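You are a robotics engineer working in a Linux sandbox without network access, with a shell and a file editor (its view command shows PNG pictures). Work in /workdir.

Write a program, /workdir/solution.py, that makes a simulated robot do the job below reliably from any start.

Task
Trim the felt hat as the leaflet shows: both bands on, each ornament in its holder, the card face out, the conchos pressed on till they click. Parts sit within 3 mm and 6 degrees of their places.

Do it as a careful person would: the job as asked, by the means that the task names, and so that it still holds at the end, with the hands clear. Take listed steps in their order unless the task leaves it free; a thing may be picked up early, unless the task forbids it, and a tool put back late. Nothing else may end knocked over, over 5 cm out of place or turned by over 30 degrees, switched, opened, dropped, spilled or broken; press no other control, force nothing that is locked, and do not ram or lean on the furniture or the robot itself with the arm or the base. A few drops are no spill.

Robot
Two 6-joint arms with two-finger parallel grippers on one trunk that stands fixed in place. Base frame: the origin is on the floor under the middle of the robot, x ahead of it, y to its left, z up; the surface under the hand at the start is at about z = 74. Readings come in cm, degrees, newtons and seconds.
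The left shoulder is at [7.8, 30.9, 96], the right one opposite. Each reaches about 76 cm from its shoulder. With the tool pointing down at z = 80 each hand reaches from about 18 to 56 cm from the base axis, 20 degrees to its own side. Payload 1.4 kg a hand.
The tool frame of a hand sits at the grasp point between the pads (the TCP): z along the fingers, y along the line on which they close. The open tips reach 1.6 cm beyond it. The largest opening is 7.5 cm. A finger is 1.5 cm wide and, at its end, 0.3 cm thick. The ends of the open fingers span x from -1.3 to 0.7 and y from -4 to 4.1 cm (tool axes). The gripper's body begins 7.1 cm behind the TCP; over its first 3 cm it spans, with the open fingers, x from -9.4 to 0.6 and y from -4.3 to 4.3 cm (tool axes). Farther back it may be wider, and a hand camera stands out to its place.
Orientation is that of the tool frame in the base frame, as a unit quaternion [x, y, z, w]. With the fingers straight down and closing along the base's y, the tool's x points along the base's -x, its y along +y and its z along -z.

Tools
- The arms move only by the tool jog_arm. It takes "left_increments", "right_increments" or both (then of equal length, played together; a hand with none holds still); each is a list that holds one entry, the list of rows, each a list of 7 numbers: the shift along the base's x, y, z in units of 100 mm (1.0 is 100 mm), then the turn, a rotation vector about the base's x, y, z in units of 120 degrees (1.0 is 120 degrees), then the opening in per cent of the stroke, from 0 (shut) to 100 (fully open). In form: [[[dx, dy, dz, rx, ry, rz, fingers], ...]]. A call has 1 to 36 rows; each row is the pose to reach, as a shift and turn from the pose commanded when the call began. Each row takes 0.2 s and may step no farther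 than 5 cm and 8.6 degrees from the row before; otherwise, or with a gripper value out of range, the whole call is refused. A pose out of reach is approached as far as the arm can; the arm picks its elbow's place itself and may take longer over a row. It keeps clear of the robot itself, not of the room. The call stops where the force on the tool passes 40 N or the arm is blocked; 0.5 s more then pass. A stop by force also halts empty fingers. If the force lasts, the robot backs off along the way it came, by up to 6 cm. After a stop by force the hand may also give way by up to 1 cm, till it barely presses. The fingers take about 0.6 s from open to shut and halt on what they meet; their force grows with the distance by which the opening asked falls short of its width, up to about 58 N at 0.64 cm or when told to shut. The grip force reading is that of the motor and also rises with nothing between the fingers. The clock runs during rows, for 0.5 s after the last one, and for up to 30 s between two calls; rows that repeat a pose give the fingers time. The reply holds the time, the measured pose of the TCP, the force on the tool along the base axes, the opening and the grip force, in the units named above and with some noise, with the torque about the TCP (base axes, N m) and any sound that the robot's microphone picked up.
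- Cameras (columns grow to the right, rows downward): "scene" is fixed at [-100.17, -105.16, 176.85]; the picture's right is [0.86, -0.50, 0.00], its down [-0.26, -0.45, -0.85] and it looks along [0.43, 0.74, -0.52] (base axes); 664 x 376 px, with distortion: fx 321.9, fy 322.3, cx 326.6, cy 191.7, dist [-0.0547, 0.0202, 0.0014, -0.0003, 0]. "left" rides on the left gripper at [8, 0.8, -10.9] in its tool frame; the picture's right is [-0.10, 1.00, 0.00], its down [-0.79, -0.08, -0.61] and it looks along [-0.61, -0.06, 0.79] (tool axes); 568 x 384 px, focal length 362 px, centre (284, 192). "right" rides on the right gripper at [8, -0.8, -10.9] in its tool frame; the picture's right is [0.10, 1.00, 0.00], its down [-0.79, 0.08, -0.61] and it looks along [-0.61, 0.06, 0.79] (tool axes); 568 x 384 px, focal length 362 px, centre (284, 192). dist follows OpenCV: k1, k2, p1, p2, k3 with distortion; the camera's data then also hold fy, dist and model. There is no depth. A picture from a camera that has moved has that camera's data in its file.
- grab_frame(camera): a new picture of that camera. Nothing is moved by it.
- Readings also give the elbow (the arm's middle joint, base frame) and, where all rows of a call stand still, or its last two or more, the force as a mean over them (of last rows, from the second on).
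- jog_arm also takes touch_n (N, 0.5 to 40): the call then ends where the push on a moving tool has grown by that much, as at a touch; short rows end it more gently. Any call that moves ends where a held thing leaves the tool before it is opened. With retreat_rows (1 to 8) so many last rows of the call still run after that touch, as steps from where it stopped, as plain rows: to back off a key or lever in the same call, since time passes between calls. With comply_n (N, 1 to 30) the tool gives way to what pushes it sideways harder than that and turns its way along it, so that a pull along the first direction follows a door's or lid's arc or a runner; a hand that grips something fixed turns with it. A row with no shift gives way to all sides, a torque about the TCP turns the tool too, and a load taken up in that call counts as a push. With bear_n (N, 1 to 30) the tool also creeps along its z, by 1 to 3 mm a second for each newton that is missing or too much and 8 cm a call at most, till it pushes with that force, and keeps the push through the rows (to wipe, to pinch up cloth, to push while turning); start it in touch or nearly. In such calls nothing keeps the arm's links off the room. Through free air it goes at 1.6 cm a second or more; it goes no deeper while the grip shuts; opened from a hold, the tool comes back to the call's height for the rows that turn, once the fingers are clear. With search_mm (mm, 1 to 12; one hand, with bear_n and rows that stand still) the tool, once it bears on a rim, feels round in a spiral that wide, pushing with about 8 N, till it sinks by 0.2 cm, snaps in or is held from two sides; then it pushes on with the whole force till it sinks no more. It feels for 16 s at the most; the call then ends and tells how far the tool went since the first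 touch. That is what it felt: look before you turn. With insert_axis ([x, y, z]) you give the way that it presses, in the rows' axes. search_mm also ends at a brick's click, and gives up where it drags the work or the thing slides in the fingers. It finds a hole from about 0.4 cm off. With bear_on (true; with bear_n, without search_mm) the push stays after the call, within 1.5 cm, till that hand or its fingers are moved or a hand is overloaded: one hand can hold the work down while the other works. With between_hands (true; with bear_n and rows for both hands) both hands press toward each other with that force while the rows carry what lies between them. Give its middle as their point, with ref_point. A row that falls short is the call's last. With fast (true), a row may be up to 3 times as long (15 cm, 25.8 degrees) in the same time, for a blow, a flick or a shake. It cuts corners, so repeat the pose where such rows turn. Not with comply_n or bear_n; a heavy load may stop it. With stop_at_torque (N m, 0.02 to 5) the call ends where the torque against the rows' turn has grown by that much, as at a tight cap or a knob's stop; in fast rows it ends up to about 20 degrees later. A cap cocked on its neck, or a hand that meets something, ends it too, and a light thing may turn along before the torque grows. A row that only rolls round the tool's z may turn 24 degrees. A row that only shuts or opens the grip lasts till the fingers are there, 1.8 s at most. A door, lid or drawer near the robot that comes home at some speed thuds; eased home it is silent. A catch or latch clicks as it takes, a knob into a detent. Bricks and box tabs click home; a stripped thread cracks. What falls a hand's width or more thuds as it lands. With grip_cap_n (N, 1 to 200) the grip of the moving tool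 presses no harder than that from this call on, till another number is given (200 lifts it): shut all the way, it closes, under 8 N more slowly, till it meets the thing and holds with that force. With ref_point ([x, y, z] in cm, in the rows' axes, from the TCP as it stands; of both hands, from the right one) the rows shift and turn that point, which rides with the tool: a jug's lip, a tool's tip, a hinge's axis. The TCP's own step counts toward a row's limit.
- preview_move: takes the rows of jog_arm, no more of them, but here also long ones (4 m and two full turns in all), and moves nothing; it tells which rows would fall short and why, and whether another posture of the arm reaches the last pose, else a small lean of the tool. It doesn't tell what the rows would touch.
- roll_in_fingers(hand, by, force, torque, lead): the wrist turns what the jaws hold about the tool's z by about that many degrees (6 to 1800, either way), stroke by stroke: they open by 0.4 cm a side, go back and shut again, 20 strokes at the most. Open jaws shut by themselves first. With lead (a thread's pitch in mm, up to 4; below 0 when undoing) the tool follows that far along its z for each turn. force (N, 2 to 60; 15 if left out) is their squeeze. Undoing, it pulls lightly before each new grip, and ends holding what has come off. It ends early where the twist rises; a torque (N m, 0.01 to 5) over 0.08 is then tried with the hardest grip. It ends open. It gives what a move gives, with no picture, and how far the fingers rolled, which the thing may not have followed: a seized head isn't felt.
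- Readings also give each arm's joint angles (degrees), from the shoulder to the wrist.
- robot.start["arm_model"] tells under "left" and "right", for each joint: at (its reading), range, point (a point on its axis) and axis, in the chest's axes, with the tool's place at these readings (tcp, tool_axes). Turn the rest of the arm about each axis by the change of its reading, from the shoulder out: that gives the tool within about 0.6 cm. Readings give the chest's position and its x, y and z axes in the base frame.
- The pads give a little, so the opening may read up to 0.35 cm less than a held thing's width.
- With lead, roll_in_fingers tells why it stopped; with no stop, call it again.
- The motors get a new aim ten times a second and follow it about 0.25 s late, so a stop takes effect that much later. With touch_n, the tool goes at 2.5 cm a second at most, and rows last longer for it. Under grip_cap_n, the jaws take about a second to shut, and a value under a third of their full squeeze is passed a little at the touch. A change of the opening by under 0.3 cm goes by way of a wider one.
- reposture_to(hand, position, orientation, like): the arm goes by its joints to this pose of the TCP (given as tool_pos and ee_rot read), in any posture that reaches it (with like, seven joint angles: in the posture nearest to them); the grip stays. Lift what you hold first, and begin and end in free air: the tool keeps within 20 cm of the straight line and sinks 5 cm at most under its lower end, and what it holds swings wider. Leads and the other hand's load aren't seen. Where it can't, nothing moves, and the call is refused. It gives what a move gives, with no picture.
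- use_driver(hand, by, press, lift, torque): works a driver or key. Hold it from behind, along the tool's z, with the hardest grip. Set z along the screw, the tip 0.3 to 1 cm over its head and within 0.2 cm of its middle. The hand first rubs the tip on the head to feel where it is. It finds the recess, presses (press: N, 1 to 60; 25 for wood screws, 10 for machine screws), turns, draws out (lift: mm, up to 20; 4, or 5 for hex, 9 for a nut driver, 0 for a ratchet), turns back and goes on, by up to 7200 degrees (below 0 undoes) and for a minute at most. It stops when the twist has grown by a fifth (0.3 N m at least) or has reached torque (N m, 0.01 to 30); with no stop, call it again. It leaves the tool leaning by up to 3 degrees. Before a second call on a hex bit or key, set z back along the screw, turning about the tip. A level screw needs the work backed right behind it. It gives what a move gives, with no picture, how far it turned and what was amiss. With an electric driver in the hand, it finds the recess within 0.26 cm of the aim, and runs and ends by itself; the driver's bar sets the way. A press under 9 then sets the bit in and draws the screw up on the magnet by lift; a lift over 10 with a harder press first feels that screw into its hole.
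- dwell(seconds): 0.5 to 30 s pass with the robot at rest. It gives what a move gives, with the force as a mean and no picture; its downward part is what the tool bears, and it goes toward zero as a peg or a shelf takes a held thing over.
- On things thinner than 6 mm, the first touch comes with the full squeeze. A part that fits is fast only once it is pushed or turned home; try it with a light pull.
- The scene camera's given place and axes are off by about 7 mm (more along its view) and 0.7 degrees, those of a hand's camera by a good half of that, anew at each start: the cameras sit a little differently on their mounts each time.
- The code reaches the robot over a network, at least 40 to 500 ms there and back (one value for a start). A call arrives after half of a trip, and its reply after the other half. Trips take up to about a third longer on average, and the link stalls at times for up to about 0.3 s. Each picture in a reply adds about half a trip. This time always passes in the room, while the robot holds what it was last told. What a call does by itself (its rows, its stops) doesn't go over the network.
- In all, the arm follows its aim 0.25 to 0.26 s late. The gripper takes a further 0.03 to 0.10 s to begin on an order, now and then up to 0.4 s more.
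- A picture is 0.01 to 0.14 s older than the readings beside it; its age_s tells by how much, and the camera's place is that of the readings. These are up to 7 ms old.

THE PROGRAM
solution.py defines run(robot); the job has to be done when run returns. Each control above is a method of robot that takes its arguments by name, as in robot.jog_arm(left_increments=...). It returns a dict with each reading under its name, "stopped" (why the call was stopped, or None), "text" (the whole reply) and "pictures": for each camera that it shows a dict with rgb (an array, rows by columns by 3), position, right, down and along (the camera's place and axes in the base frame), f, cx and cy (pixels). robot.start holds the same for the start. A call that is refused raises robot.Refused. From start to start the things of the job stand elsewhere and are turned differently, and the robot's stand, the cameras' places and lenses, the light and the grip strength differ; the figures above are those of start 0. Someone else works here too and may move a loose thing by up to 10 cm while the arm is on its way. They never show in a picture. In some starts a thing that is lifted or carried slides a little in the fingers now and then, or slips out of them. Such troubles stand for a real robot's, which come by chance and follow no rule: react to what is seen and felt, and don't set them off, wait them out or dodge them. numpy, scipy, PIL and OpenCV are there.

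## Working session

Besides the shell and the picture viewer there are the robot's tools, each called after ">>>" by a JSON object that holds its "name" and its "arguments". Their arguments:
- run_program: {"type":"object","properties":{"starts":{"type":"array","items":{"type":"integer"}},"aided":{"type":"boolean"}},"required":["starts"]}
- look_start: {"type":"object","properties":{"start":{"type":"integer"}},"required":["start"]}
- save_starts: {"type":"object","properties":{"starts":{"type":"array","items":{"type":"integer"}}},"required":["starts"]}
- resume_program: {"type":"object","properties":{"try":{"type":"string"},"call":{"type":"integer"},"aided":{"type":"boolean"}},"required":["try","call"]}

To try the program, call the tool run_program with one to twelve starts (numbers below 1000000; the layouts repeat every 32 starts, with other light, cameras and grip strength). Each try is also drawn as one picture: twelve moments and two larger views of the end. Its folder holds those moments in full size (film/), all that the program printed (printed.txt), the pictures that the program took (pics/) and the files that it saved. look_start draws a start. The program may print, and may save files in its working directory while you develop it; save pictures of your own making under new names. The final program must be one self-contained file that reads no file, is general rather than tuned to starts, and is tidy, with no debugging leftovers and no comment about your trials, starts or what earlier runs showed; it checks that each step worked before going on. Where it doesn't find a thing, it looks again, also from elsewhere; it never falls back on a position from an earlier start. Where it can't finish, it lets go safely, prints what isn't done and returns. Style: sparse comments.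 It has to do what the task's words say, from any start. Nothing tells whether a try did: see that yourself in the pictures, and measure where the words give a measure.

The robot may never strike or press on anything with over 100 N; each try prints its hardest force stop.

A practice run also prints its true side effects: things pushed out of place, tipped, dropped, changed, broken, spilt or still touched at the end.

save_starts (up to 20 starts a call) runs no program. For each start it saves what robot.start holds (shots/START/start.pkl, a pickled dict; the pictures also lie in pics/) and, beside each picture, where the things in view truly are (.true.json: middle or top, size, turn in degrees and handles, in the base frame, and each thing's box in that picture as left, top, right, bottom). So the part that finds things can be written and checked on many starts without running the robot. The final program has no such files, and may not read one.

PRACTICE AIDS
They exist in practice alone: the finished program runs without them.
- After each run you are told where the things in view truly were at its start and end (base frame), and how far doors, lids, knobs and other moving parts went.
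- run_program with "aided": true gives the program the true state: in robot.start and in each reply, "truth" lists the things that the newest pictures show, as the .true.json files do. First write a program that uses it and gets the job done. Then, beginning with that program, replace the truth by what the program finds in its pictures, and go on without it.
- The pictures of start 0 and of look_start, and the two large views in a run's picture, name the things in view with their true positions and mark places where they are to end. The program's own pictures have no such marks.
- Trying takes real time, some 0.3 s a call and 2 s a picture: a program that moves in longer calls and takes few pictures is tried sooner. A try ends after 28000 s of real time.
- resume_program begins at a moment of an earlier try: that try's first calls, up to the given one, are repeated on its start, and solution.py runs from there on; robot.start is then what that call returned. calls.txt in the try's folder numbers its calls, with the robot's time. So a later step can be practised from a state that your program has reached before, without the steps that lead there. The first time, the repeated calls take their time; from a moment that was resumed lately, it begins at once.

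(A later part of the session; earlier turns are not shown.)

```bash
cd /workdir; cat dev/src/50_job.py
```

```text
# ---------------------------------------------------------------- the job

REST = {'left': aim((25, 44, 101)), 'right': aim((25, -44, 101))}
SURVEY = {'left': ((27, 30, 99, 0, -4), (30, 36, 98, -50, 0), (27, 22, 100, 55, 0), (36, 36, 98, -100, 0),
                   (34, 16, 98, -60, 0), (32, 10, 101, -20, 8)),
          'right': ((27, -36, 99, 0, -4), (32, -26, 98, -70, 0), (30, -52, 98, 40, 0), (36, -32, 98, 90, 0),
                    (27, -16, 101, 10, 0), (36, -22, 101, 25, 10))}
SIDES = {'feather board': 'left', 'leather band': 'left', 'pick board': 'right', 'bead band': 'right', 'hat': 'right'}
SWEEP = [('left', *view) for view in ((28, 36, 98, 15, -5), (40, 24, 100, 0, 5), (36, 36, 98, -90, -5), (34, 22, 98, 95, -5),
                                      (40, 38, 100, 0, 12), (38, 10, 99, -10, 7), (42, 26, 98, -105, 0), (44, 28, 98, 80, 0),
                                      (30, 14, 98, -100, 0))]
SWEEP += [('right', *view) for view in ((30, -16, 98, 100, 0), (40, -18, 99, 30, 9), (28, -40, 98, 0, -5), (34, -26, 98, -80, 0),
                                        (40, -40, 100, 0, 8))]
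BANDS = ('leather band', 'bead band')
STEMS = ('star', 'heart', 'daisy', 'flower', 'red', 'teal', 'pheasant')
ORDER = ('card', *CONCHOS, *STEMS)
FRONT = -90
ANY_YAW = np.arange(-180, 180, 10)
BRIM = oval(16.4, 15, 0.7, 40)[0]
LOOSE = (1.0, 1.0, 0.4, 2.2, 2.2, 5)


def tip_grasp(point, yaw, pitch):
    """The tool pose that has the fingertips' lowest part at this point."""
    return aim(point, yaw, pitch) @ shift(-0.05 - 0.55 * np.clip(pitch / 15, -1, 1), 0, -1.42)


def crown_touch(off, angle, side, lean, pitch):
    """In the hat's frame: the tool, leaning outward, with the flat of its shut fingertips this far off the crown."""
    cos, sin = np.cos(np.radians(angle)), np.sin(np.radians(angle))
    wall = flat(9.05 * cos, 7.7 * sin, 6.5, np.degrees(np.arctan2(sin / 7.7, cos / 9.05)))
    return wall @ shift(off + 0.2) @ turn('y', lean) @ tip_grasp((0, 0, 0), side, pitch)


def upright(pose):
    """A stem's pose, set straight in its hole."""
    return flat(*carry(pose, UP) - UP, heading(pose))


def gape(name):
    """How wide the fingers open round an ornament."""
    return 5.5 if name in FEATHERS else 2.6 if name == 'card' else 4.2


def raised(arm, stand, grasp, z):
    """The tool pose that holds a stem this far above its stand. The higher it is, the more its hole lets it lean."""
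    return arm.eased(stand @ shift(z=z) @ grasp, min(2 + z * z, 12), inv(grasp)[:3, 3])


def tipped(arm, pose, grasp):
    """The tool pose that grasps a stem. If the arm is nearly stretched, the closing fingers tip the stem toward it in its hole."""
    closing = unit(grasp[:3, 1] * (1, 1, 0))
    angles = [0, *sorted(np.degrees(pose[2, :3] @ closing) + np.array([-2.5, 0, 2.5]), key=abs)]
    return max((pose @ shift(z=1) @ screw(np.r_[0, 0, 0, angle * np.cross(UP, closing)]) @ shift(z=-1) @ grasp
                for angle in angles), key=arm.ease)


def way_up(place):
    """The way out from a concho: upward, and outward too if the robot's platform is close above."""
    return UP + (place[0, 3] < 20) * 0.5 * place[0, :3]


def tilt_of(T):
    return np.degrees(np.arccos(min(T[2, 2], 1)))


class Job:
    def __init__(self, robot):
        self.robot, self.scene = robot, Scene()
        self.arms = {hand: Arm(robot, self.scene, hand) for hand in HANDS}
        self.done, self.troubles, self.vouched = [], {}, set()
        self.misses, self.chance = 0, np.random.default_rng(0)
        self.tip = self.out = self.twist = self.lean = None

    def use(self, hand):
        """An arm to work with; the other one goes out of its way."""
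        for other, arm in self.arms.items():
            if other != hand and np.linalg.norm(gap(arm.tool, REST[other])[:3]) > 6:
                arm.travel(REST[other])
        return self.arms[hand]

    def holder(self, name):
        return self.arms.get(self.scene.bearer.get(name))

    def seat(self, name):
        bearer, pose = SEATS[name]
        return self.scene[bearer] @ pose

    def rank(self, arm, options, skip=(), low=0):
        """Of the options (cost, tool poses, opening, result), the cheapest that is within reach and free: (cost, result) or None.

        After a miss the costs are shuffled a little, so that another way gets its turn.
        """
        reachable, best = [], None
        for cost, poses, opening, result in options:
            joints = list(itertools.takewhile(lambda q: slack(q) > 2, map(arm.joints_for, poses)))
            if len(joints) == len(poses):
                spare, folds = min(map(slack, joints)), [q[2] for q in joints]
                strain = (max(0, 12 - spare) / 6) ** 2 + max(0, max(folds) - 125) / 10 + np.interp(min(folds), (24, 36, 48), (3.5, 1, 0))
                reachable.append((cost + strain + 0.7 * self.misses * self.chance.random(), joints, opening, result))
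        for cost, joints, opening, result in sorted(reachable, key=lambda option: option[0]):
            if best and best[0] <= cost:
                break
            room = arm.clearance(joints, opening, (), skip, low).min()
            cost += 6 * max(0, 0.6 - room)
            if room > -0.3 and not (best and best[0] <= cost):
                best = cost, result
        return best

    def check_round(self, point, seen):
        """Make sure that the large things near a point are where they were."""
        for name in ('hat', *BOARDS):
            near = KINDS[name].solid(carry(inv(self.scene[name]), point)) < 5
            if near and not seen[name][0] and seen[name][1] > 40 and name not in self.vouched:
                raise Moved(name)

    def take(self, arm, name, grasp, out, opening, width):
        """Close in on a thing against the way out, by sight, and shut the fingers on it. Returns how far the grasp is off."""
        scene = self.scene

        def place(distance):
            T = tipped(arm, scene[name], grasp) if name in RACKS and width < 1 else scene[name] @ grasp
            T = T @ inv(grasp) @ shift(*distance * unit(out)) @ grasp
            return arm.eased(T) if distance > 1 else T

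        def look():
            seen, mark = arm.look(), scene.bearer[name] or name
            trace('take', name, seen)
            if not (seen[name][0] or seen[mark][0] or seen[mark][1] < 12 or mark in self.vouched):
                raise Moved(mark)
            self.check_round(place(0)[:3, 3], seen)

        clear = np.linalg.norm(out)
        arm.travel(place(clear + 2 * (slack(arm.joints_for(place(clear + 2))) > 3)), opening)
        look()
        arm.slide(place(clear))
        arm.settle(place(clear), tolerance=0.2, tries=2)
        look()
        arm.slide(place(0.25))
        if np.linalg.norm(gap(arm.tool, place(0.25))[:3]) > 2.5:
            arm.withdraw(3 * unit(carry(scene[name], out) - scene[name][:3, 3]))
            raise Failed(f'the fingers land on the {name}')
        arm.settle(place(0), tries=2)
        arm.look()
        arm.settle(place(0), tries=3)
        arm.set_fingers(0, grip_cap_n=30)
        off, arm.origin = gap(inv(arm.tool) @ place(0), np.eye(4)), (arm.tool, scene[name])
        arm.set_fingers(0, grip_cap_n=200)
        arm.grip = arm.opening
        trace('grip', name, arm.grip, off)
        if abs(arm.grip - width) > 0.1 + 0.15 * width:
            arm.set_fingers(opening)
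            arm.slide(place(clear))
            raise Moved(name)
        return off

    def recheck(self, arm):
        """Look at the hat again, allowing for what a touch may have moved."""
        scene = self.scene
        marks = self.hat_parts()
        scene.doubt('hat', (0.02, 0.02, 0, 0, 0, 0.05))
        if 'leather band' in marks:
            scene.doubt('leather band', (0.01, 0.01, 0, 0, 0, 0.15))
        seen = arm.look()
        if not any(seen[mark][0] for mark in marks):
            scene.doubt('hat', (0.4, 0.4, 0, 0, 0, 1.5))
            seen.update({mark: scene.track(mark, arm.picture) for mark in marks[::-1]})
            found, expected = np.sum([seen[mark] for mark in marks], 0)
            if not found and expected > 20 and 'hat' not in self.vouched:
                raise Moved('hat')
        trace('look', arm.load, seen)

    def refit(self, arm):
        """Fit the held thing to the last picture: as it was, or slid in the fingers if that fits clearly better."""
        scene, name = self.scene, arm.load

        def fit(spread, worth=1, swing=0):
            trial = scene.copy()
            trial.value[name] = shift(z=0.8) @ turn('y', swing) @ shift(z=-0.8) @ scene.value[name]
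            trial.doubt(name, spread, inv(scene.value[name])[:3, 3])
            return worth * trial.track(name, arm.picture)[0] - 21 * bool(swing), trial

        slid = (0.2, 0.2, 0.2, 1, 1, 0) if name in CONCHOS else (0.25, 0.1, 0.25, 2, 5, 2)
        trials = [fit((0.02, 0.01, 0.02, 0.1, 0.2, 0.1), 1.25), fit(slid)]
        if name in BANDS and not any(found for found, _ in trials):
            trials += [fit((0.3, 0.15, 0.3, 4, 5, 5), 1, swing) for swing in (12, -12, 24, -24, 36, -36, 48, -48)]
        found, trial = max(trials, key=lambda trial: trial[0])
        trace('refit', name, [count for count, _ in trials], gap(trial.value[name], scene.value[name]))
        if found:
            scene.adopt(trial)
        elif name in BANDS and abs(arm.opening - arm.grip) > 0.05:
            raise Failed(f'the {name} has slid in the fingers')

    # ------------------------------------------------------------ finding things

    def glance(self, arm, x, y, z, yaw, pitch):
        if slack(arm.joints_for(aim((x, y, z), yaw, pitch))) > 0.5:
            arm.travel(aim((x, y, z), yaw, pitch), STROKE)
        arm.look()
        self.scene.track('fingers', arm.picture)
        return arm.picture

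    def find(self, name, centre, radius, yaws, pictures=(), spread=LYING):
        """Locate a thing in these pictures or, failing that, in new ones from other sides."""
        pictures, turns = list(pictures), [0, 45, -45, 80, -80]
        while len(pictures) < 2 or not self.scene.locate(name, pictures[-5:], centre, radius, yaws, spread):
            if not turns:
                raise Failed(f'the {name} is not to be found')
            arm = next((arm for arm in self.arms.values() if arm.load), self.arms['left' if centre[1] > 3 else 'right'])
            yaw = arm.bearing(centre) + turns.pop(0)
            if self.use(arm.hand).view(centre, (yaw, yaw - 15, yaw + 15), 32, 36, list(KINDS), 94) is not None:
                pictures.append(arm.picture)
        trace('found', name, self.scene[name][:3, 3], heading(self.scene[name]))

    def find_again(self, name):
        """Search round the place where a thing was. If it still lies there, later pictures need not prove it."""
        before = self.scene[name]
        x, y, yaws = *before[:2, 3], heading(before) + 7 * np.arange(-5 - self.misses, 6 + self.misses)
        radius = 11 + 3 * self.misses
        if name in BANDS:
            self.find(name, np.array([x, y, TABLE + (0.7 if name == 'leather band' else 1.5)]), radius, ANY_YAW, (), (1, 1, 0.6, 2, 2, 5))
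        else:
            self.find(name, np.array([x, y, TABLE]), radius, yaws)
        if name == 'hat' and 'hat' in self.done:
            self.find_hat_front()
        if np.linalg.norm((self.scene[name] - before)[:2, 3]) < 1.2:
            self.vouched.add(name)

    def survey(self):
        scene, pictures = self.scene, {}
        for hand, side, board, band, z in (('left', 1, 'feather board', 'leather band', 0.8), ('right', -1, 'pick board', 'bead band', 2)):
            arm = self.use(hand)
            pictures[hand] = [self.glance(arm, *view) for view in SURVEY[hand][:4]]
            self.find(board, np.array([36, 31 * side - 9, TABLE]), 18, FRONT + np.arange(-36, 37, 6), pictures[hand])
            for name, (rack, x) in RACKS.items():
                if rack == board:
                    scene.put(name, shift(x, 11.78, 0.8), (0.06, 0.06, 0.02, 2.5, 2.5, 4), board)
            self.find(band, carry(scene[board], (0, -4, z)), 16, ANY_YAW, pictures[hand], LOOSE)
            pictures[hand] += [self.glance(arm, *view) for view in SURVEY[hand][4:]]
        between = (scene['feather board'] + scene['pick board'])[:3, 3] / 2
        self.find('hat', between + (5, 0, 0), 16, ANY_YAW, pictures['left'][4:5] + pictures['right'][3:])
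        behind = np.array([68, between[1], TABLE])
        scene.locate('leaflet', pictures['left'][5:] + pictures['right'][4:], behind, 12, FRONT + np.arange(-24, 25, 4))
        trace('leaflet', 'leaflet' in scene and (scene['leaflet'][:3, 3], heading(scene['leaflet'])))

    def find_studs(self):
        """The studs tell how the hat is turned."""
        scene = self.scene
        for side in (0, 180, 90, -90):
            there = scene['hat'] @ turn('z', side)
            studs = carry(there, (13.5, 0, 0.5))
            arm = self.use('left' if studs[1] > 3 else 'right')
            yaws = sorted(arm.bearing(studs) + np.arange(-90, 91, 30), key=lambda yaw: abs(wrap(yaw - heading(there) - 180)))
            scene.doubt('hat', (0.1, 0.1, 0, 0, 0, 4))
            seen = arm.view(studs, yaws, 15, 24, (), 88)
            if seen is None:
                continue
            marks = scene.stud_marks(arm.picture)
            trace('studs', marks.max(), marks.argmax(), seen)
            if marks.max() > 0.075:
                scene.put('hat', scene['hat'] @ turn('z', marks.argmax()), (0.3, 0.3, 0.02, 0.05, 0.05, 1))
                scene.track('hat', arm.picture)
                return
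            if not seen['hat'][0] and 'hat' not in self.vouched:
                raise Moved('hat')
        raise Failed('the studs are not to be found')

    def find_hat_front(self):
        if 'leather band' not in self.done:
            return self.find_studs()
        self.scene.doubt('hat', (0.2, 0.2, 0, 0, 0, 6))
        self.view_hat(0)

    # ------------------------------------------------------------ the hat

    def hat_parts(self):
        return [name for name in self.scene.bearer if 'hat' in self.scene.chain(name)]

    def plan_twist(self, move):
        """A part of the hat's move that both hands can follow with the crown between them, and where each touches it.

        The fingers slip least where the oval widens ahead of them.
        """
        plans = []
        for part, across in itertools.product({min(1, most / abs(move[5])) for most in (65, 48, 32)}, range(50, 171, 20)):
            stages, best = [moved(self.scene['hat'], k * part * move) for k in (0, 0.5, 1)], []
            for arm, angle in zip(self.arms.values(), (across, across - 180)):
                touches = itertools.product([angle - heading(stages[1])], (90, -90), (8, 15, 22), (0, 15, -15, 30))
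                options = [(abs(touch[2] - 15) / 20 + abs(touch[3]) / 30,
                            [T @ crown_touch(off, *touch) for T in stages for off in (-1.5, 2)], 0, touch) for touch in touches]
                best.append(self.rank(arm, options, ['hat']))
            if all(best):
                costs, touches = zip(*best)
                slip = np.sign(move[5]) * np.sin(np.radians(2 * touches[0][0]))
                plans.append((sum(costs) + slip - part * abs(move[5]) / 15, part * move, touches))
        if not plans:
            raise Failed('the hat cannot be turned')
        return min(plans, key=lambda plan: plan[0])[1:]

    def twist_hat(self, move):
        scene, (move, touches) = self.scene, self.plan_twist(move)
        trace('twist', move, touches)
        self.use('left')
        for arm, touch in zip(self.arms.values(), touches):
            arm.travel(arm.eased(shift(z=6) @ scene['hat'] @ crown_touch(2, *touch)), 0)
            self.recheck(arm)
        turning = [(k, -0.2, 8) for k in np.linspace(0, 1, int(abs(move[5]) / 7) + 2)]
        for k, off, force in [(0, 2, 0), (0, 0.8, 0), (0, 0, 0.5), (0, -0.2, 4), *turning, (1, 0, 4), (1, 0.3, 0.5), (1, 2, 0)]:
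            hat = moved(scene['hat'], k * move)
            for arm, touch in zip(self.arms.values(), touches):
                goal = hat @ crown_touch(off, *touch)
                arm.bear(goal, force * unit((hat - goal)[:3, 3] * (1, 1, 0)))
                trace('squeeze', arm.hand, k, off, gap(goal, arm.tool)[:3], arm.reply[arm.hand + '_wrist_force'], tru('hat'))
        for arm in self.arms.values():
            arm.withdraw(6 * UP)
        self.find_moved_hat(moved(scene['hat'], move))

    def push_hat(self, move):
        """Shift the hat by this much or by a part of it, with the parted fingers against its crown. Returns whether a hand could."""
        scene, hat, options = self.scene, self.scene['hat'], []
        for part, off, pitch, z in itertools.product((1, 0.6), (0, 20, -20, 45, -45), (0, 6, -8), (5.2, 6.5)):
            way = part * carry(turn('z', off), move) * np.cos(np.radians(off))
            grasp = aim(hat[:3, 3] + (z + 1.2) * UP, np.degrees(np.arctan2(-way[1], -way[0])), pitch)
            backs = np.arange(12, 6, -0.1)
            tips = carry(grasp, [(0.7, -2.5, 1.2), (0.7, 2.5, 1.2)]) - backs[:, None, None] * unit(way)
            touch = shift(*-backs[np.argmax(hat_solid(carry(inv(hat), tips)).min(1) < 0)] * unit(way)) @ grasp
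            start, end = shift(*-0.8 * unit(way)) @ touch, shift(*way) @ touch
            if scene.distance(carry(shift(*way) @ hat, BRIM), self.hat_parts()).min() > 0:
                options.append((abs(off) / 20 - 3 * part, [shift(z=7) @ start, start, end], 5, (way, inv(hat) @ start, inv(hat) @ end)))
        plans = [(*plan, hand) for hand, arm in self.arms.items() if (plan := self.rank(arm, options, ['hat'], 0.5))]
        if plans:
            _, (way, start, end), hand = min(plans, key=lambda plan: plan[0])
            trace('push hat', hand, way)
            arm = self.use(hand)
            arm.travel(shift(z=7) @ hat @ start, 5)
            self.recheck(arm)
            arm.slide(scene['hat'] @ start)
            arm.settle(scene['hat'] @ start, tolerance=0.2)
            arm.slide(scene['hat'] @ end, 0.3, False)
            arm.withdraw(-unit(way))
            arm.withdraw(7 * UP)
            self.find_moved_hat(shift(*way) @ scene['hat'])
        return bool(plans)

    def find_moved_hat(self, expected):
        self.scene.put('hat', flat(*expected[:2, 3], TABLE, heading(expected)), (2, 2, 0.02, 0.05, 0.05, 10))
        self.find('hat', self.scene['hat'][:3, 3], 8, heading(expected) + np.arange(-70, 71, 7))
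        self.find_hat_front()

    def turn_hat(self):
        """Turn the hat on the spot till its holder side is toward the robot."""
        self.find_studs()
        goal = flat(*self.scene['hat'][:3, 3], FRONT)
        for _ in range(6):
            move = gap(goal, self.scene['hat']) * (1, 1, 0, 0, 0, 1)
            if abs(move[5]) < 9:
                return
            self.twist_hat(move)
        raise Failed('the hat does not turn')

    def place_hat(self, reach):
        """Shift the hat if it is close to the robot or hems in a concho there, or if its holders are beyond the left hand's reach."""
        scene, shifts = self.scene, np.array([(x, y, 0) for x in range(-10, 11) for y in range(9)])
        conchos = [scene[name][:2, 3] for name in CONCHOS if name in scene]
        nearest = max([36] + [x + 26.5 for x, y in conchos if x < 19.3 and abs(y - scene['hat'][1, 3]) < 12])
        for _ in range(3):
            free = scene.distance(carry(scene['hat'], BRIM) + shifts[:, None], self.hat_parts()).min(1) > 0.3
            stretch = np.linalg.norm((self.seat('red')[:3, 3] + shifts - BASE['left'])[:, :2], axis=1)
            cramp = np.maximum(nearest - scene['hat'][0, 3] - shifts[:, 0], 0)
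            cost = np.maximum(stretch, reach) + 2 * cramp + 0.4 * np.linalg.norm(shifts, axis=1)
            move = shifts[np.argmin(cost + 99 * (~free & shifts.any(1)))]
            if np.linalg.norm(move) < (2 if nearest > 36 else 2.5) or not self.push_hat(move):
                return

    # ------------------------------------------------------------ the bands

    def band_grasps(self, name):
        """Grasps across the band; the leather's wall leans inward, and the fingers lean with it."""
        ring, lean = (oval(9.85, 8.49, 1.5, 30), 6) if name == 'leather band' else (oval(9.97, 8.6, -0.55, 30), 0)
        return [(abs(pitch - 5) / 30, flat(*P, np.degrees(np.arctan2(T[1], T[0]))) @ turn('x', -lean) @ tip_grasp((0, 0, 0), way, pitch))
                for P, T in zip(*ring) for way in (0, 180) for pitch in (-10, 5, 20, 32)]

    def band_seats(self, name):
        return [self.seat(name) @ turn('z', spin) for spin in ((0,) if name == 'leather band' else (0, 180))]

    def lift_band(self, name):
        scene, plans = self.scene, []
        grasps, top = self.band_grasps(name), 13.3 - SEATS[name][1][2, 3]
        options = [(cost, [scene[name] @ grasp, shift(z=4) @ scene[name] @ grasp, *(seat @ shift(z=z) @ grasp for z in (top - 5, top))],
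                    (2.2, 2.2, 0.5, 0.5), grasp)
                   for cost, grasp in grasps for seat in self.band_seats(name)]
        for hand, arm in self.arms.items():
            if plan := self.rank(arm, options, (), 0.3):
                plans.append((*plan, hand))
        if not plans:
            raise Failed(f'no hand can bring the {name} to the hat')
        _, grasp, hand = min(plans, key=lambda plan: plan[0])
        arm, width = self.use(hand), 0.33 if name == 'leather band' else 0.68
        trace('plan', name, hand, grasp[:3, 3], heading(grasp), tilt_of(grasp @ DOWN), [plan[0] for plan in plans])
        off = self.take(arm, name, grasp, 2.6 * UP, 2.4, width)
        scene.put(name, screw(off * (1, 0, 1, 0, 1, 0)) @ inv(grasp), (0.15, 0.15, 0.15, 2, 2, 2), hand, grasp[:3, 3])
        arm.withdraw(4 * UP)
        arm.look()
        self.refit(arm)

    def lower_band(self, arm, name):
        """Lower the band over the crown till the inner finger has no more room; from there it slides home."""
        scene, rest = self.scene, SEATS[name][1][2, 3]

        def ease(seat, z):
            return slack(arm.joints_for(seat @ shift(z=z) @ inv(scene.value[name])))

        seats = [seat for seat in self.band_seats(name) if ease(seat, 13.3 - rest) > 0.5]
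        if not seats:
            raise Failed('the hat is out of reach')
        spin = inv(self.seat(name)) @ max(seats, key=lambda seat: ease(seat, 6))

        def goal(z):
            held = scene.value[name]
            outward = unit(inv(held)[:3, 3] * (1, 1, 0)) * (0.25 if z < 9 else 0)
            return self.seat(name) @ spin @ shift(*outward + (0, 0, z - rest)) @ inv(held), held[:3, 3]

        arm.travel(goal(13.3)[0])
        self.recheck(arm)
        self.refit(arm)
        heights = np.arange(8, rest, -0.2)
        room = arm.clearance([arm.joints_for(goal(z)[0]) for z in heights], arm.grip + 0.3)
        lowest = heights[max(np.argmax(np.r_[room, -1] < 0) - 1, 0)]
        for z in (12.2, 9.5, lowest + 1.2):
            arm.slide(goal(z)[0], pace=0.4)
            arm.settle(*goal(z), 0.15, 2)
            self.recheck(arm)
            self.refit(arm)
        arm.settle(*goal(lowest), 0.15, 2)
        trace('release', name, lowest, self.misfit(name))
        arm.set_fingers(arm.grip + 0.6)
        scene.put(name, SEATS[name][1] @ spin, (0.12, 0.12, 0.4, 1.5, 1.5, 3), 'hat')
        scene.doubt('hat', (0.3, 0.3, 0, 0, 0, 1))
        arm.withdraw(-2.5 * arm.tool[:3, 2])
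        arm.set_fingers(arm.grip + 2)
        arm.withdraw((11 - lowest) * UP)

    def view_hat(self, angle):
        """Look at the hat's holder side, if possible with the hand that is nearer. Returns the edge points found, by name."""
        point = carry(self.scene['hat'] @ turn('z', angle), (0, -9, 2.5))
        for arm in sorted(self.arms.values(), key=lambda arm: np.linalg.norm(arm.tool[:3, 3] - point)):
            if seen := self.use(arm.hand).view(point, arm.bearing(point) + np.array([0, 20, -20, 40, -40]), 40, 24, list(SEATS)):
                trace('check', seen)
                return Counter({name: found for name, (found, _) in seen.items()})
        return Counter()

    def band_seated(self, name):
        scene, found = self.scene, self.view_hat(-35) + self.view_hat(35)
        if not found[name] and not found['hat'] and 'hat' not in self.vouched:
            raise Moved('hat')
        pose, rest = scene.value[name], SEATS[name][1][2, 3]
        trace('band', name, self.misfit(name))
        if not found[name] or abs(pose[2, 3] - rest) > 0.3 or tilt_of(pose) > 2:
            return False
        scene.put(name, flat(*pose[:2, 3], rest, heading(pose)), (0.08, 0.08, 0.02, 0.1, 0.1, 0.8), 'hat')
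        self.view_hat(0)
        return True

    def fit_band(self, name):
        if self.scene.bearer[name] == 'hat':
            self.scene.doubt(name, (0.15, 0.15, 0.5, 2, 2, 6))
            if self.band_seated(name):
                return
        if self.holder(name) and not isinstance(self.troubles[name], Moved):
            self.put_back(self.holder(name))
            self.find_again(name)
        if not self.holder(name):
            self.lift_band(name)
        self.lower_band(self.holder(name), name)
        if not self.band_seated(name):
            raise Failed(f'the {name} is not seated')
```

```bash
cd /workdir; cat dev/src/55_ornament.py
```

```text
    # ------------------------------------------------------------ the card, the picks, the feathers and the flower

    def ornament_grasps(self, name):
        """Grasps as (cost, tool pose, way out): on the faces, or from any side round the flower's ball."""
        kind = KINDS[name]
        if name == 'flower':
            poses = [(abs(pitch) / 40 + abs(roll) / 15, aim((0, 0, 10), yaw, pitch) @ turn('x', roll) @ shift(z=-0.5))
                     for yaw in range(0, 181, 30) for pitch in (-10, 0, 8, 16) for roll in (0, 12, -12, 24, -24)]
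            return [(cost, grasp, -2.3 * grasp[:3, 2]) for cost, grasp in poses]
        best, downs = 28 * (name == 'card'), (1.5, 3.5, 5.5, 6.6) if name in FEATHERS else (0.8,)
        return [(abs(pitch - best) / 40 + k / 3, aim((0, 0, kind.length - down), yaw, pitch), (down + 1.8) * UP)
                for k, down in enumerate(downs) for yaw in (0, 180) for pitch in range(-20, 41, 5)]

    def plan_ornament(self, arm, name):
        """A grasp with which the camera sees both the foot and its holder.

        A round stem may be spun in its rack by the closing fingers; it may also go in twisted, and be turned afterwards.
        A feather may lean outward, to leave the inner finger more room.
        """
        scene, seat, options = self.scene, self.seat(name), []
        spins, twists = ((0, 25, -25), (0, 20, -20, 40, -40, 60, -60)) if name in TUBES else ((0,), (0,))
        tangent = np.cross(UP, unit(-inv(SEATS[name][1])[:3, 3] * (1, 1, 0)))
        leans = [screw(np.r_[0, 0, 0, angle * tangent]) for angle in ((0, 4) if name in FEATHERS else (0,))]
        openings = [gape(name)] * 2 + [2 * KINDS[name].depth + 0.7] * 8
        for (cost, grasp, out), spin, lean in itertools.product(self.ornament_grasps(name), spins, leans):
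            eye, rack = grasp @ MOUNT[arm.hand], scene[name] @ turn('z', spin)
            slant = np.degrees(np.arccos(unit(eye[:3, 3])[2]))
            cost += (max(0, 19 - slant) / 4 + max(0, slant - 30) / 8 + abs(spin) / 12 + tilt_of(lean) / 5) * (name in TUBES)
            first = rack @ grasp if name == 'flower' else tipped(arm, rack, grasp)
            if arm.picture.project(inv(eye)[:3, 3])[1] < 22 or slack(arm.joints_for(first)) < 2:
                continue
            taking = [first, arm.eased(rack @ shift(*out) @ grasp), *(raised(arm, upright(rack), grasp, z) for z in (1.5, 3, 4.5))]
            leaving = [seat @ lean @ grasp, arm.eased(seat @ lean @ shift(*out) @ grasp)]
            if min(slack(arm.joints_for(T)) for T in taking + leaving) < 2:
                continue
            for twist in twists:
                there = seat @ lean @ turn('z', twist)
                mouth = carry(seat, (0, 0, 2.6 if name in TUBES else 1.6))
                if scene.clear_line(carry(there, eye[:3, 3] + 2.5 * UP), mouth, list(SEATS), 0.3):
                    poses = [*taking, *(there @ shift(z=z) @ grasp for z in (0, 2.5, 5.2)), *leaving]
                    options.append((cost + abs(twist) / 30, poses, openings, (grasp, out, twist, lean, spin)))
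        return self.rank(arm, options, [name])

    def sight_ornament(self, arm, name, bearer, pose, spread):
        """Whether an ornament stands at this place, as seen from the front or else from the sides. In its rack it may have spun."""
        scene, pictures = self.scene, []
        spins = (0, 20, -20, 42, -42, 65, -65, 90) if name in TUBES and bearer in BOARDS else (0,)

        def fit(spin):
            trial = scene.copy()
            trial.put(name, pose @ turn('z', spin), np.add(spread, (0, 0, 0, 0, 0, 6 * bool(spin))), bearer, 2 * UP)
            return sum(trial.track(name, picture)[0] for picture in pictures) * (0.9 if spin else 1), trial

        for side, tilt in ((0, 54), (35, 54), (-35, 54), (0, 45 if name == 'card' else 25)):
            scene.put(name, pose, spread, bearer, 2 * UP)
            yaws = heading(scene[bearer]) + 90 + side + np.array([0, 20, -20, 40, -40])
            seen = arm.view(carry(scene[name], 0.6 * KINDS[name].length * UP), yaws, tilt, 23, [name])
            trace('sight', name, seen, self.misfit(name))
            if not seen:
                continue
            if seen[name][0] and (len(spins) == 1 or not (pictures or self.misses)):
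                return True
            if not seen[name][0] and not seen[bearer][0] and seen[bearer][1] > 15 and bearer not in self.vouched:
                raise Moved(bearer)
            pictures.append(arm.picture)
            if len(pictures) > 1 or tilt < 54:
                found, trial = max(map(fit, spins), key=lambda result: result[0])
                if found:
                    scene.adopt(trial)
                    return True
        return False

    def lift_ornament(self, arm, name):
        scene, (board, x) = self.scene, RACKS[name]
        stuck = scene.bearer[name] == 'leather band' and name == 'card'
        if not (stuck and self.sight_ornament(arm, name, 'leather band', SEATS[name][1] @ shift(z=0.7), (0.7, 0.1, 0.5, 3, 20, 3))):
            taken = scene.bearer[name] != board
            if not self.sight_ornament(arm, name, board, shift(x, 11.78, 0.8), (0.1, 0.1, 0.02, 2.5, 2.5, 4)) and taken:
                scene.forget(name)
                raise Hopeless(f'the {name} has fallen')
        plan = self.plan_ornament(arm, name)
        if not plan:
            raise Hopeless(f'the {arm.hand} hand cannot bring the {name} to its holder')
        (grasp, self.out, self.twist, self.lean, spin), width = plan[1], 2 * KINDS[name].depth
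        trace('plan', name, plan[0], heading(grasp), tilt_of(grasp @ DOWN), grasp[2, 3], self.twist, spin, tilt_of(self.lean))
        off = self.take(arm, name, turn('z', spin) @ grasp, carry(turn('z', spin), self.out), gape(name), width)
        rack = scene.bearer[name]
        aside = scene[rack][:3, :3] @ (-0.25 * scene.value[name][0, 3], -4.5, 0)
        spread = (0.1, 0.1, 0.1, 2, 2, 2.5) if width > 1 else (0.12, 0.04, 0.1, 0.7, 2, 0.6)
        slip = screw(off * ((1, 0, 1, 0, 1, 1) if width > 1 else (1, 0, 1, 0, 1, 0)))
        held = slip @ inv(grasp), spread, arm.hand, grasp[:3, 3]
        scene.put(name, *held)
        self.draw_out(arm, name, rack)
        arm.withdraw(aside + 0.7 * UP, 0.6)
        arm.look()
        if name == 'card':
            scene.track(name, arm.picture)
        else:
            self.tip = Tip(scene, name, arm.picture, *held)
            trace('tip', name, self.tip.pixel, self.tip.score(arm.picture).ravel()[self.tip.belief.argmax()])

    def draw_out(self, arm, name, rack):
        """Stand a gripped ornament upright and lift it in steps. A stem that jams takes the light rack along; then lower it again."""
        scene, marks, stand = self.scene, arm.seen[rack][0], upright(self.scene[name])

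        def reach(z):
            if path := arm.straight(arm.tool, raised(arm, stand, inv(scene.value[name]), z)):
                arm.follow(path, 0.5, z > 3)
            trace('draw', name, z, gap(scene[name], stand), arm.q[2], tru(rack))
            return abs(scene[name][2, 3] - stand[2, 3] - z) < 0.7

        risen = [reach(z) for z in (0.4, 1.4, 2.4, 3.4, 4.4)][-1] or reach(4.4)
        found, expected = arm.look()[rack]
        trace('drawn', name, risen, marks, found, expected)
        if (not risen or min(marks, expected) > 14 and not found) and all(reach(z) for z in (3.2, 2.2, 1.2, 0.2)):
            self.let_go(arm)
            raise Failed(f'the {name} does not come out of its rack')
        if scene[name][2, 3] < stand[2, 3] + 3.7:
            reach(4.6)

    def fit_ornament(self, name):
        scene, arm = self.scene, self.use(SIDES[RACKS[name][0]])
        if not arm.load:
            self.lift_ornament(arm, name)
        (self.pocket if name == 'card' else self.thread)(arm, name)
        trace('release', name, self.misfit(name))
        arm.set_fingers(arm.grip + 0.9)
        scene.put(name, SEATS[name][1] @ self.lean, LYING, 'leather band')
        arm.withdraw(scene[name][:3, :3] @ (self.out + 1.2 * unit(self.out)))
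        if not self.sight_ornament(arm, name, 'leather band', SEATS[name][1], (0.12, 0.12, 0.15, 3, 3, 4)) or tilt_of(scene[name]) > 11:
            raise Failed(f'the {name} is not seated')

    def sight_line(self, arm):
        """The way from the held thing's foot to the camera, for each cm of height, in the thing's frame."""
        eye = (inv(self.scene.value[arm.load]) @ MOUNT[arm.hand])[:3, 3]
        return eye / eye[2]

    def thread(self, arm, name):
        """Lead a stem along the line of sight into its tube. If it lands on the rim, learn the rim's height and try again."""
        scene, mouth, fault = self.scene, 2.55, 0

        def tip():
            return carry(inv(self.seat(name)) @ scene[name], fault * self.sight_line(arm)) - mouth * UP

        def astray(limit=0.45):
            return np.linalg.norm(tip()[:2]) > limit

        def goal(z, peck=(0, 0), twist=self.twist):
            held, stance = scene.value[name] @ shift(*fault * self.sight_line(arm)), self.lean @ turn('z', twist)
            slope = carry(stance, self.sight_line(arm)) * (1, 1, 0)
            aside = peck[0] * unit(slope) + peck[1] * np.cross(unit(slope), UP) + slope * min(z, 1) * (z > -0.3)
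            return self.seat(name) @ shift(*aside + (0, 0, mouth + z)) @ stance @ inv(held), held[:3, 3]

        def sink(depth, peck=(0, 0)):
            """Push down in steps for as long as the stem follows."""
            stalls = 0
            while (before := tip()[2]) > depth and stalls < 2 and not (before > -0.5 and astray()):
                arm.nudge(*goal(max(min(before, 0) - 0.6 - 0.3 * stalls, 0.05 - mouth), peck), free=False)
                stalls += tip()[2] > before - 0.15
            return tip()[2] <= depth

        outward = scene['leather band'][:3, :3] @ unit(SEATS[name][1][:3, 3] * (1, 1, 0))
        for k, peck in enumerate(((0, 0), (0, 0), (0.15, 0), (-0.1, 0), (0, 0), (0, 0.13), (0, -0.13), (0.28, 0), (-0.25, 0))):
            if k % 4 == 0:
                for move, z, distance in ((arm.slide if k else arm.travel, 2.6, 1.6), (arm.slide, 1.4, 1.2)):
                    move(shift(*distance * outward) @ goal(z)[0])
                    self.recheck(arm)
                    self.tip.update(arm.picture)
                    trace('tip', name, self.tip.pixel, self.tip.score(arm.picture).ravel()[self.tip.belief.argmax()])
                arm.slide(goal(1.0)[0])
            arm.settle(*goal(0.55, peck), 0.12, 3)
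            self.recheck(arm)
            arm.settle(*goal(0.35, peck), 0.07, 3)
            arm.nudge(*goal(-0.2, peck), free=False)
            entered = sink(-0.85, np.multiply(peck, 0.5))
            trace('peck', name, peck, fault, tip())
            if entered:
                self.recheck(arm)
                trace('in', name, tip())
                if not astray(0.3 + 0.01 * k) and (sink(0.4 - mouth) or tip()[2] < 0.75 - mouth):
                    break
            elif tip()[2] < 0.6:
                fault = np.clip(fault - 0.6 * tip()[2], -0.5, 0.8)
            arm.withdraw(max(0.7 - tip()[2], 0.5) * UP)
        else:
            raise Failed(f'the {name} does not go into its holder')
        if self.twist:
            for twist in np.linspace(self.twist, 0, abs(self.twist) // 10 + 1)[1:]:
                arm.follow([arm.joints_for(goal(0.25 - mouth, twist=twist)[0])], free=False)
            self.recheck(arm)
            arm.nudge(*goal(0.15 - mouth, twist=0), free=False)

    def pocket(self, arm, name):
        """Dip one corner of the card into the pocket, slide it to the end wall, and right the card as it sinks."""
        scene, mouth, back_wall = self.scene, 1.54, 0.65
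        side = np.sign(self.sight_line(arm)[0])

        def corners():
            """The near and the far corner, from the place where the end wall meets the mouth."""
            P = carry(inv(self.seat(name)) @ scene[name], [(-1.9 * side, 0, 0), (1.9 * side, 0, 0)])
            return P * (side, 1, 1) + (1.99, 0, -mouth)

        def goal(x, y, z, tilt=12):
            corner = scene.value[name] @ shift(-1.9 * side)
            return self.seat(name) @ shift(side * (x - 1.99), y, mouth + z) @ turn('y', -side * tilt) @ inv(corner), corner[:3, 3]

        def inside(corner, depth):
            return corners()[corner, 2] < -depth and corners()[corner, 1] > -0.33

        arm.travel(goal(1.2, -0.5, 2.4)[0])
        self.recheck(arm)
        if name in self.troubles:
            self.refit(arm)
        for back in (0.1, 0.15, 0, 0.28, 0.1, -0.1, 0.2):
            for x, y, z in ((0.8, -0.5, 1.1), (0.8, -0.35, 0.4)):
                arm.settle(*goal(x, y, z), 0.13, 3)
                self.recheck(arm)
            arm.settle(*goal(0.7, back, 0.25), 0.07, 3)
            for z in (-0.3, -0.65, -0.9):
                if corners()[0, 2] > -0.42:
                    arm.nudge(*goal(0.6, back, z), free=False)
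            trace('dip', name, corners())
            if inside(0, 0.3):
                for x, z, tilt in ((0.05, -0.45, 9), (-0.35, -0.45, 9), (-0.3, -0.85, 8), (-0.25, -1.1, 6), (-0.1, -1.35, 3)):
                    if corners()[1, 2] > -0.55:
                        arm.nudge(*goal(x, 0, z, tilt), free=False)
                        trace('sink', name, corners())
                    if tilt == 9:
                        self.recheck(arm)
                if inside(1, 0.5):
                    break
            elif (height := corners()[0, 2]) > -0.3:
                # A touch tells what the picture cannot: how far off the card is along the line of sight.
                fault = np.clip(0.8 * (back_wall * (height > 0.15) - height), -0.45, 0.45)
                scene.value[name] = scene.value[name] @ shift(*fault * (self.sight_line(arm) + (1.9 * side / 12, 0, 0)))
            arm.withdraw(max(0.9 - corners()[:, 2].min(), 0.6) * UP)
        else:
            raise Failed('the card does not go into its pocket')
        self.recheck(arm)
        for _ in range(3):
            if corners()[:, 2].max() > 0.35 - mouth:
                arm.nudge(*goal(0.09, 0, 0.05 - mouth, 0), free=False)
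        if corners()[:, 2].max() > 0.7 - mouth:
            raise Failed('the card sticks in its pocket')
        for _ in range(3):
            # The seated card is a handle by which to turn the band square on the hat.
            askew = heading(scene.value['leather band'])
            if abs(askew) > 1.5:
                T, point = goal(0.09, 0, 0.2 - mouth, 0)
                arm.nudge(scene['hat'] @ turn('z', -askew - 0.5 * np.sign(askew)) @ inv(scene['hat']) @ T, point, False)
                for band in ('leather band', 'bead band'):
                    scene.doubt(band, (0.03, 0.03, 0, 0, 0, 0.5 * abs(askew)))
                self.recheck(arm)
                trace('square', askew, heading(scene.value['leather band']), tru('leather band'), tru('hat'))
```

```bash
cd /workdir; cat > dev/third.py <<'E'
import sys,cv2,glob,os,numpy as np,json
I=[]
for r in sys.argv[1:]:
    fs=sorted((f for f in glob.glob('/workdir/runs/%s/pics/*right.png'%r)),key=lambda f:int(os.path.basename(f).split('_')[0]))
    for f in (fs[-1],fs[-4],fs[-8]):
        i=cv2.imread(f); cv2.putText(i,r[-3:]+' '+os.path.basename(f),(5,20),0,.6,(0,255,0),2); I.append(i)
o=np.vstack([np.hstack(I[k:k+3]) for k in range(0,len(I),3)]); cv2.imwrite('/workdir/tmp/a.png',cv2.resize(o,None,fx=.8,fy=.8,interpolation=cv2.INTER_AREA))
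E
python3 dev/third.py 047_start416 047_start417 047_start428 047_start441
```

```text
(no output)
```

View /workdir/tmp/a.png

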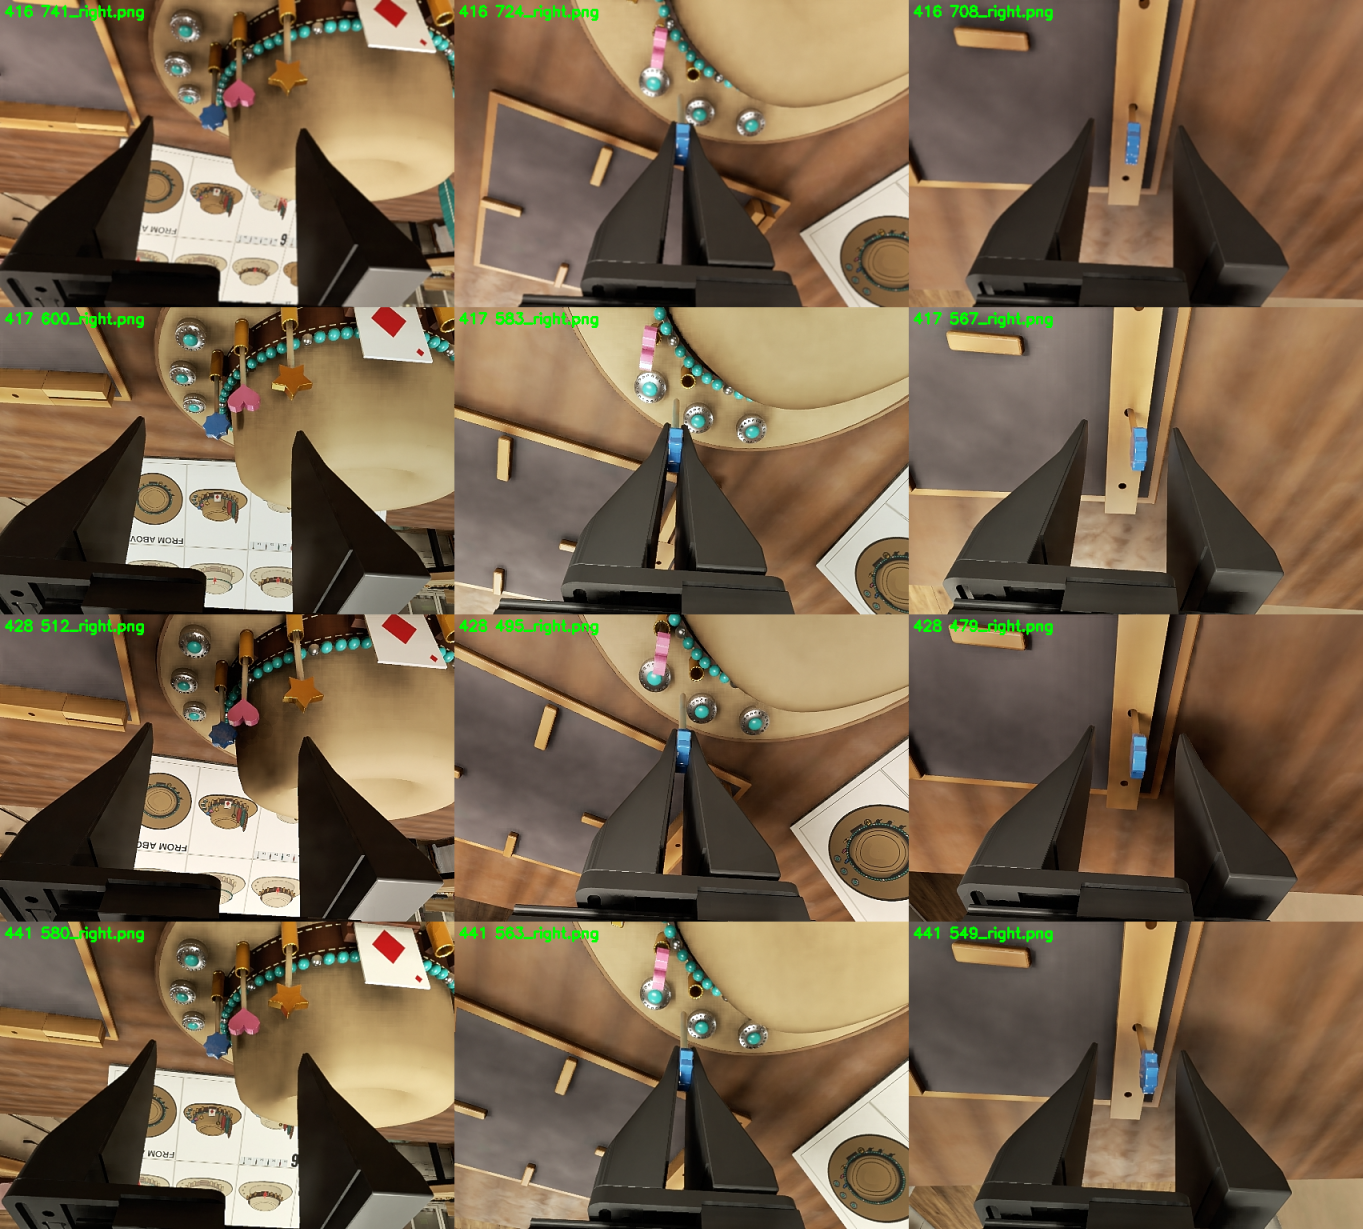

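```bash
cd /workdir; cat dev/build.sh; dev/build.sh full; wc -l solution.py
```

```text
#!/bin/bash
# build.sh NAME: dev build with harness + dev/NAME.py ; build.sh final: clean build
cd /workdir
if [ "$1" = final ]; then cat dev/src/[0-9]*.py | grep -v '^ *trace(' > solution.py; else cat dev/src/[0-9]*.py dev/harness.py dev/$1.py > solution.py; fi
python3 -m py_compile solution.py && wc -l solution.py
2395 solution.py
2395 solution.py
```

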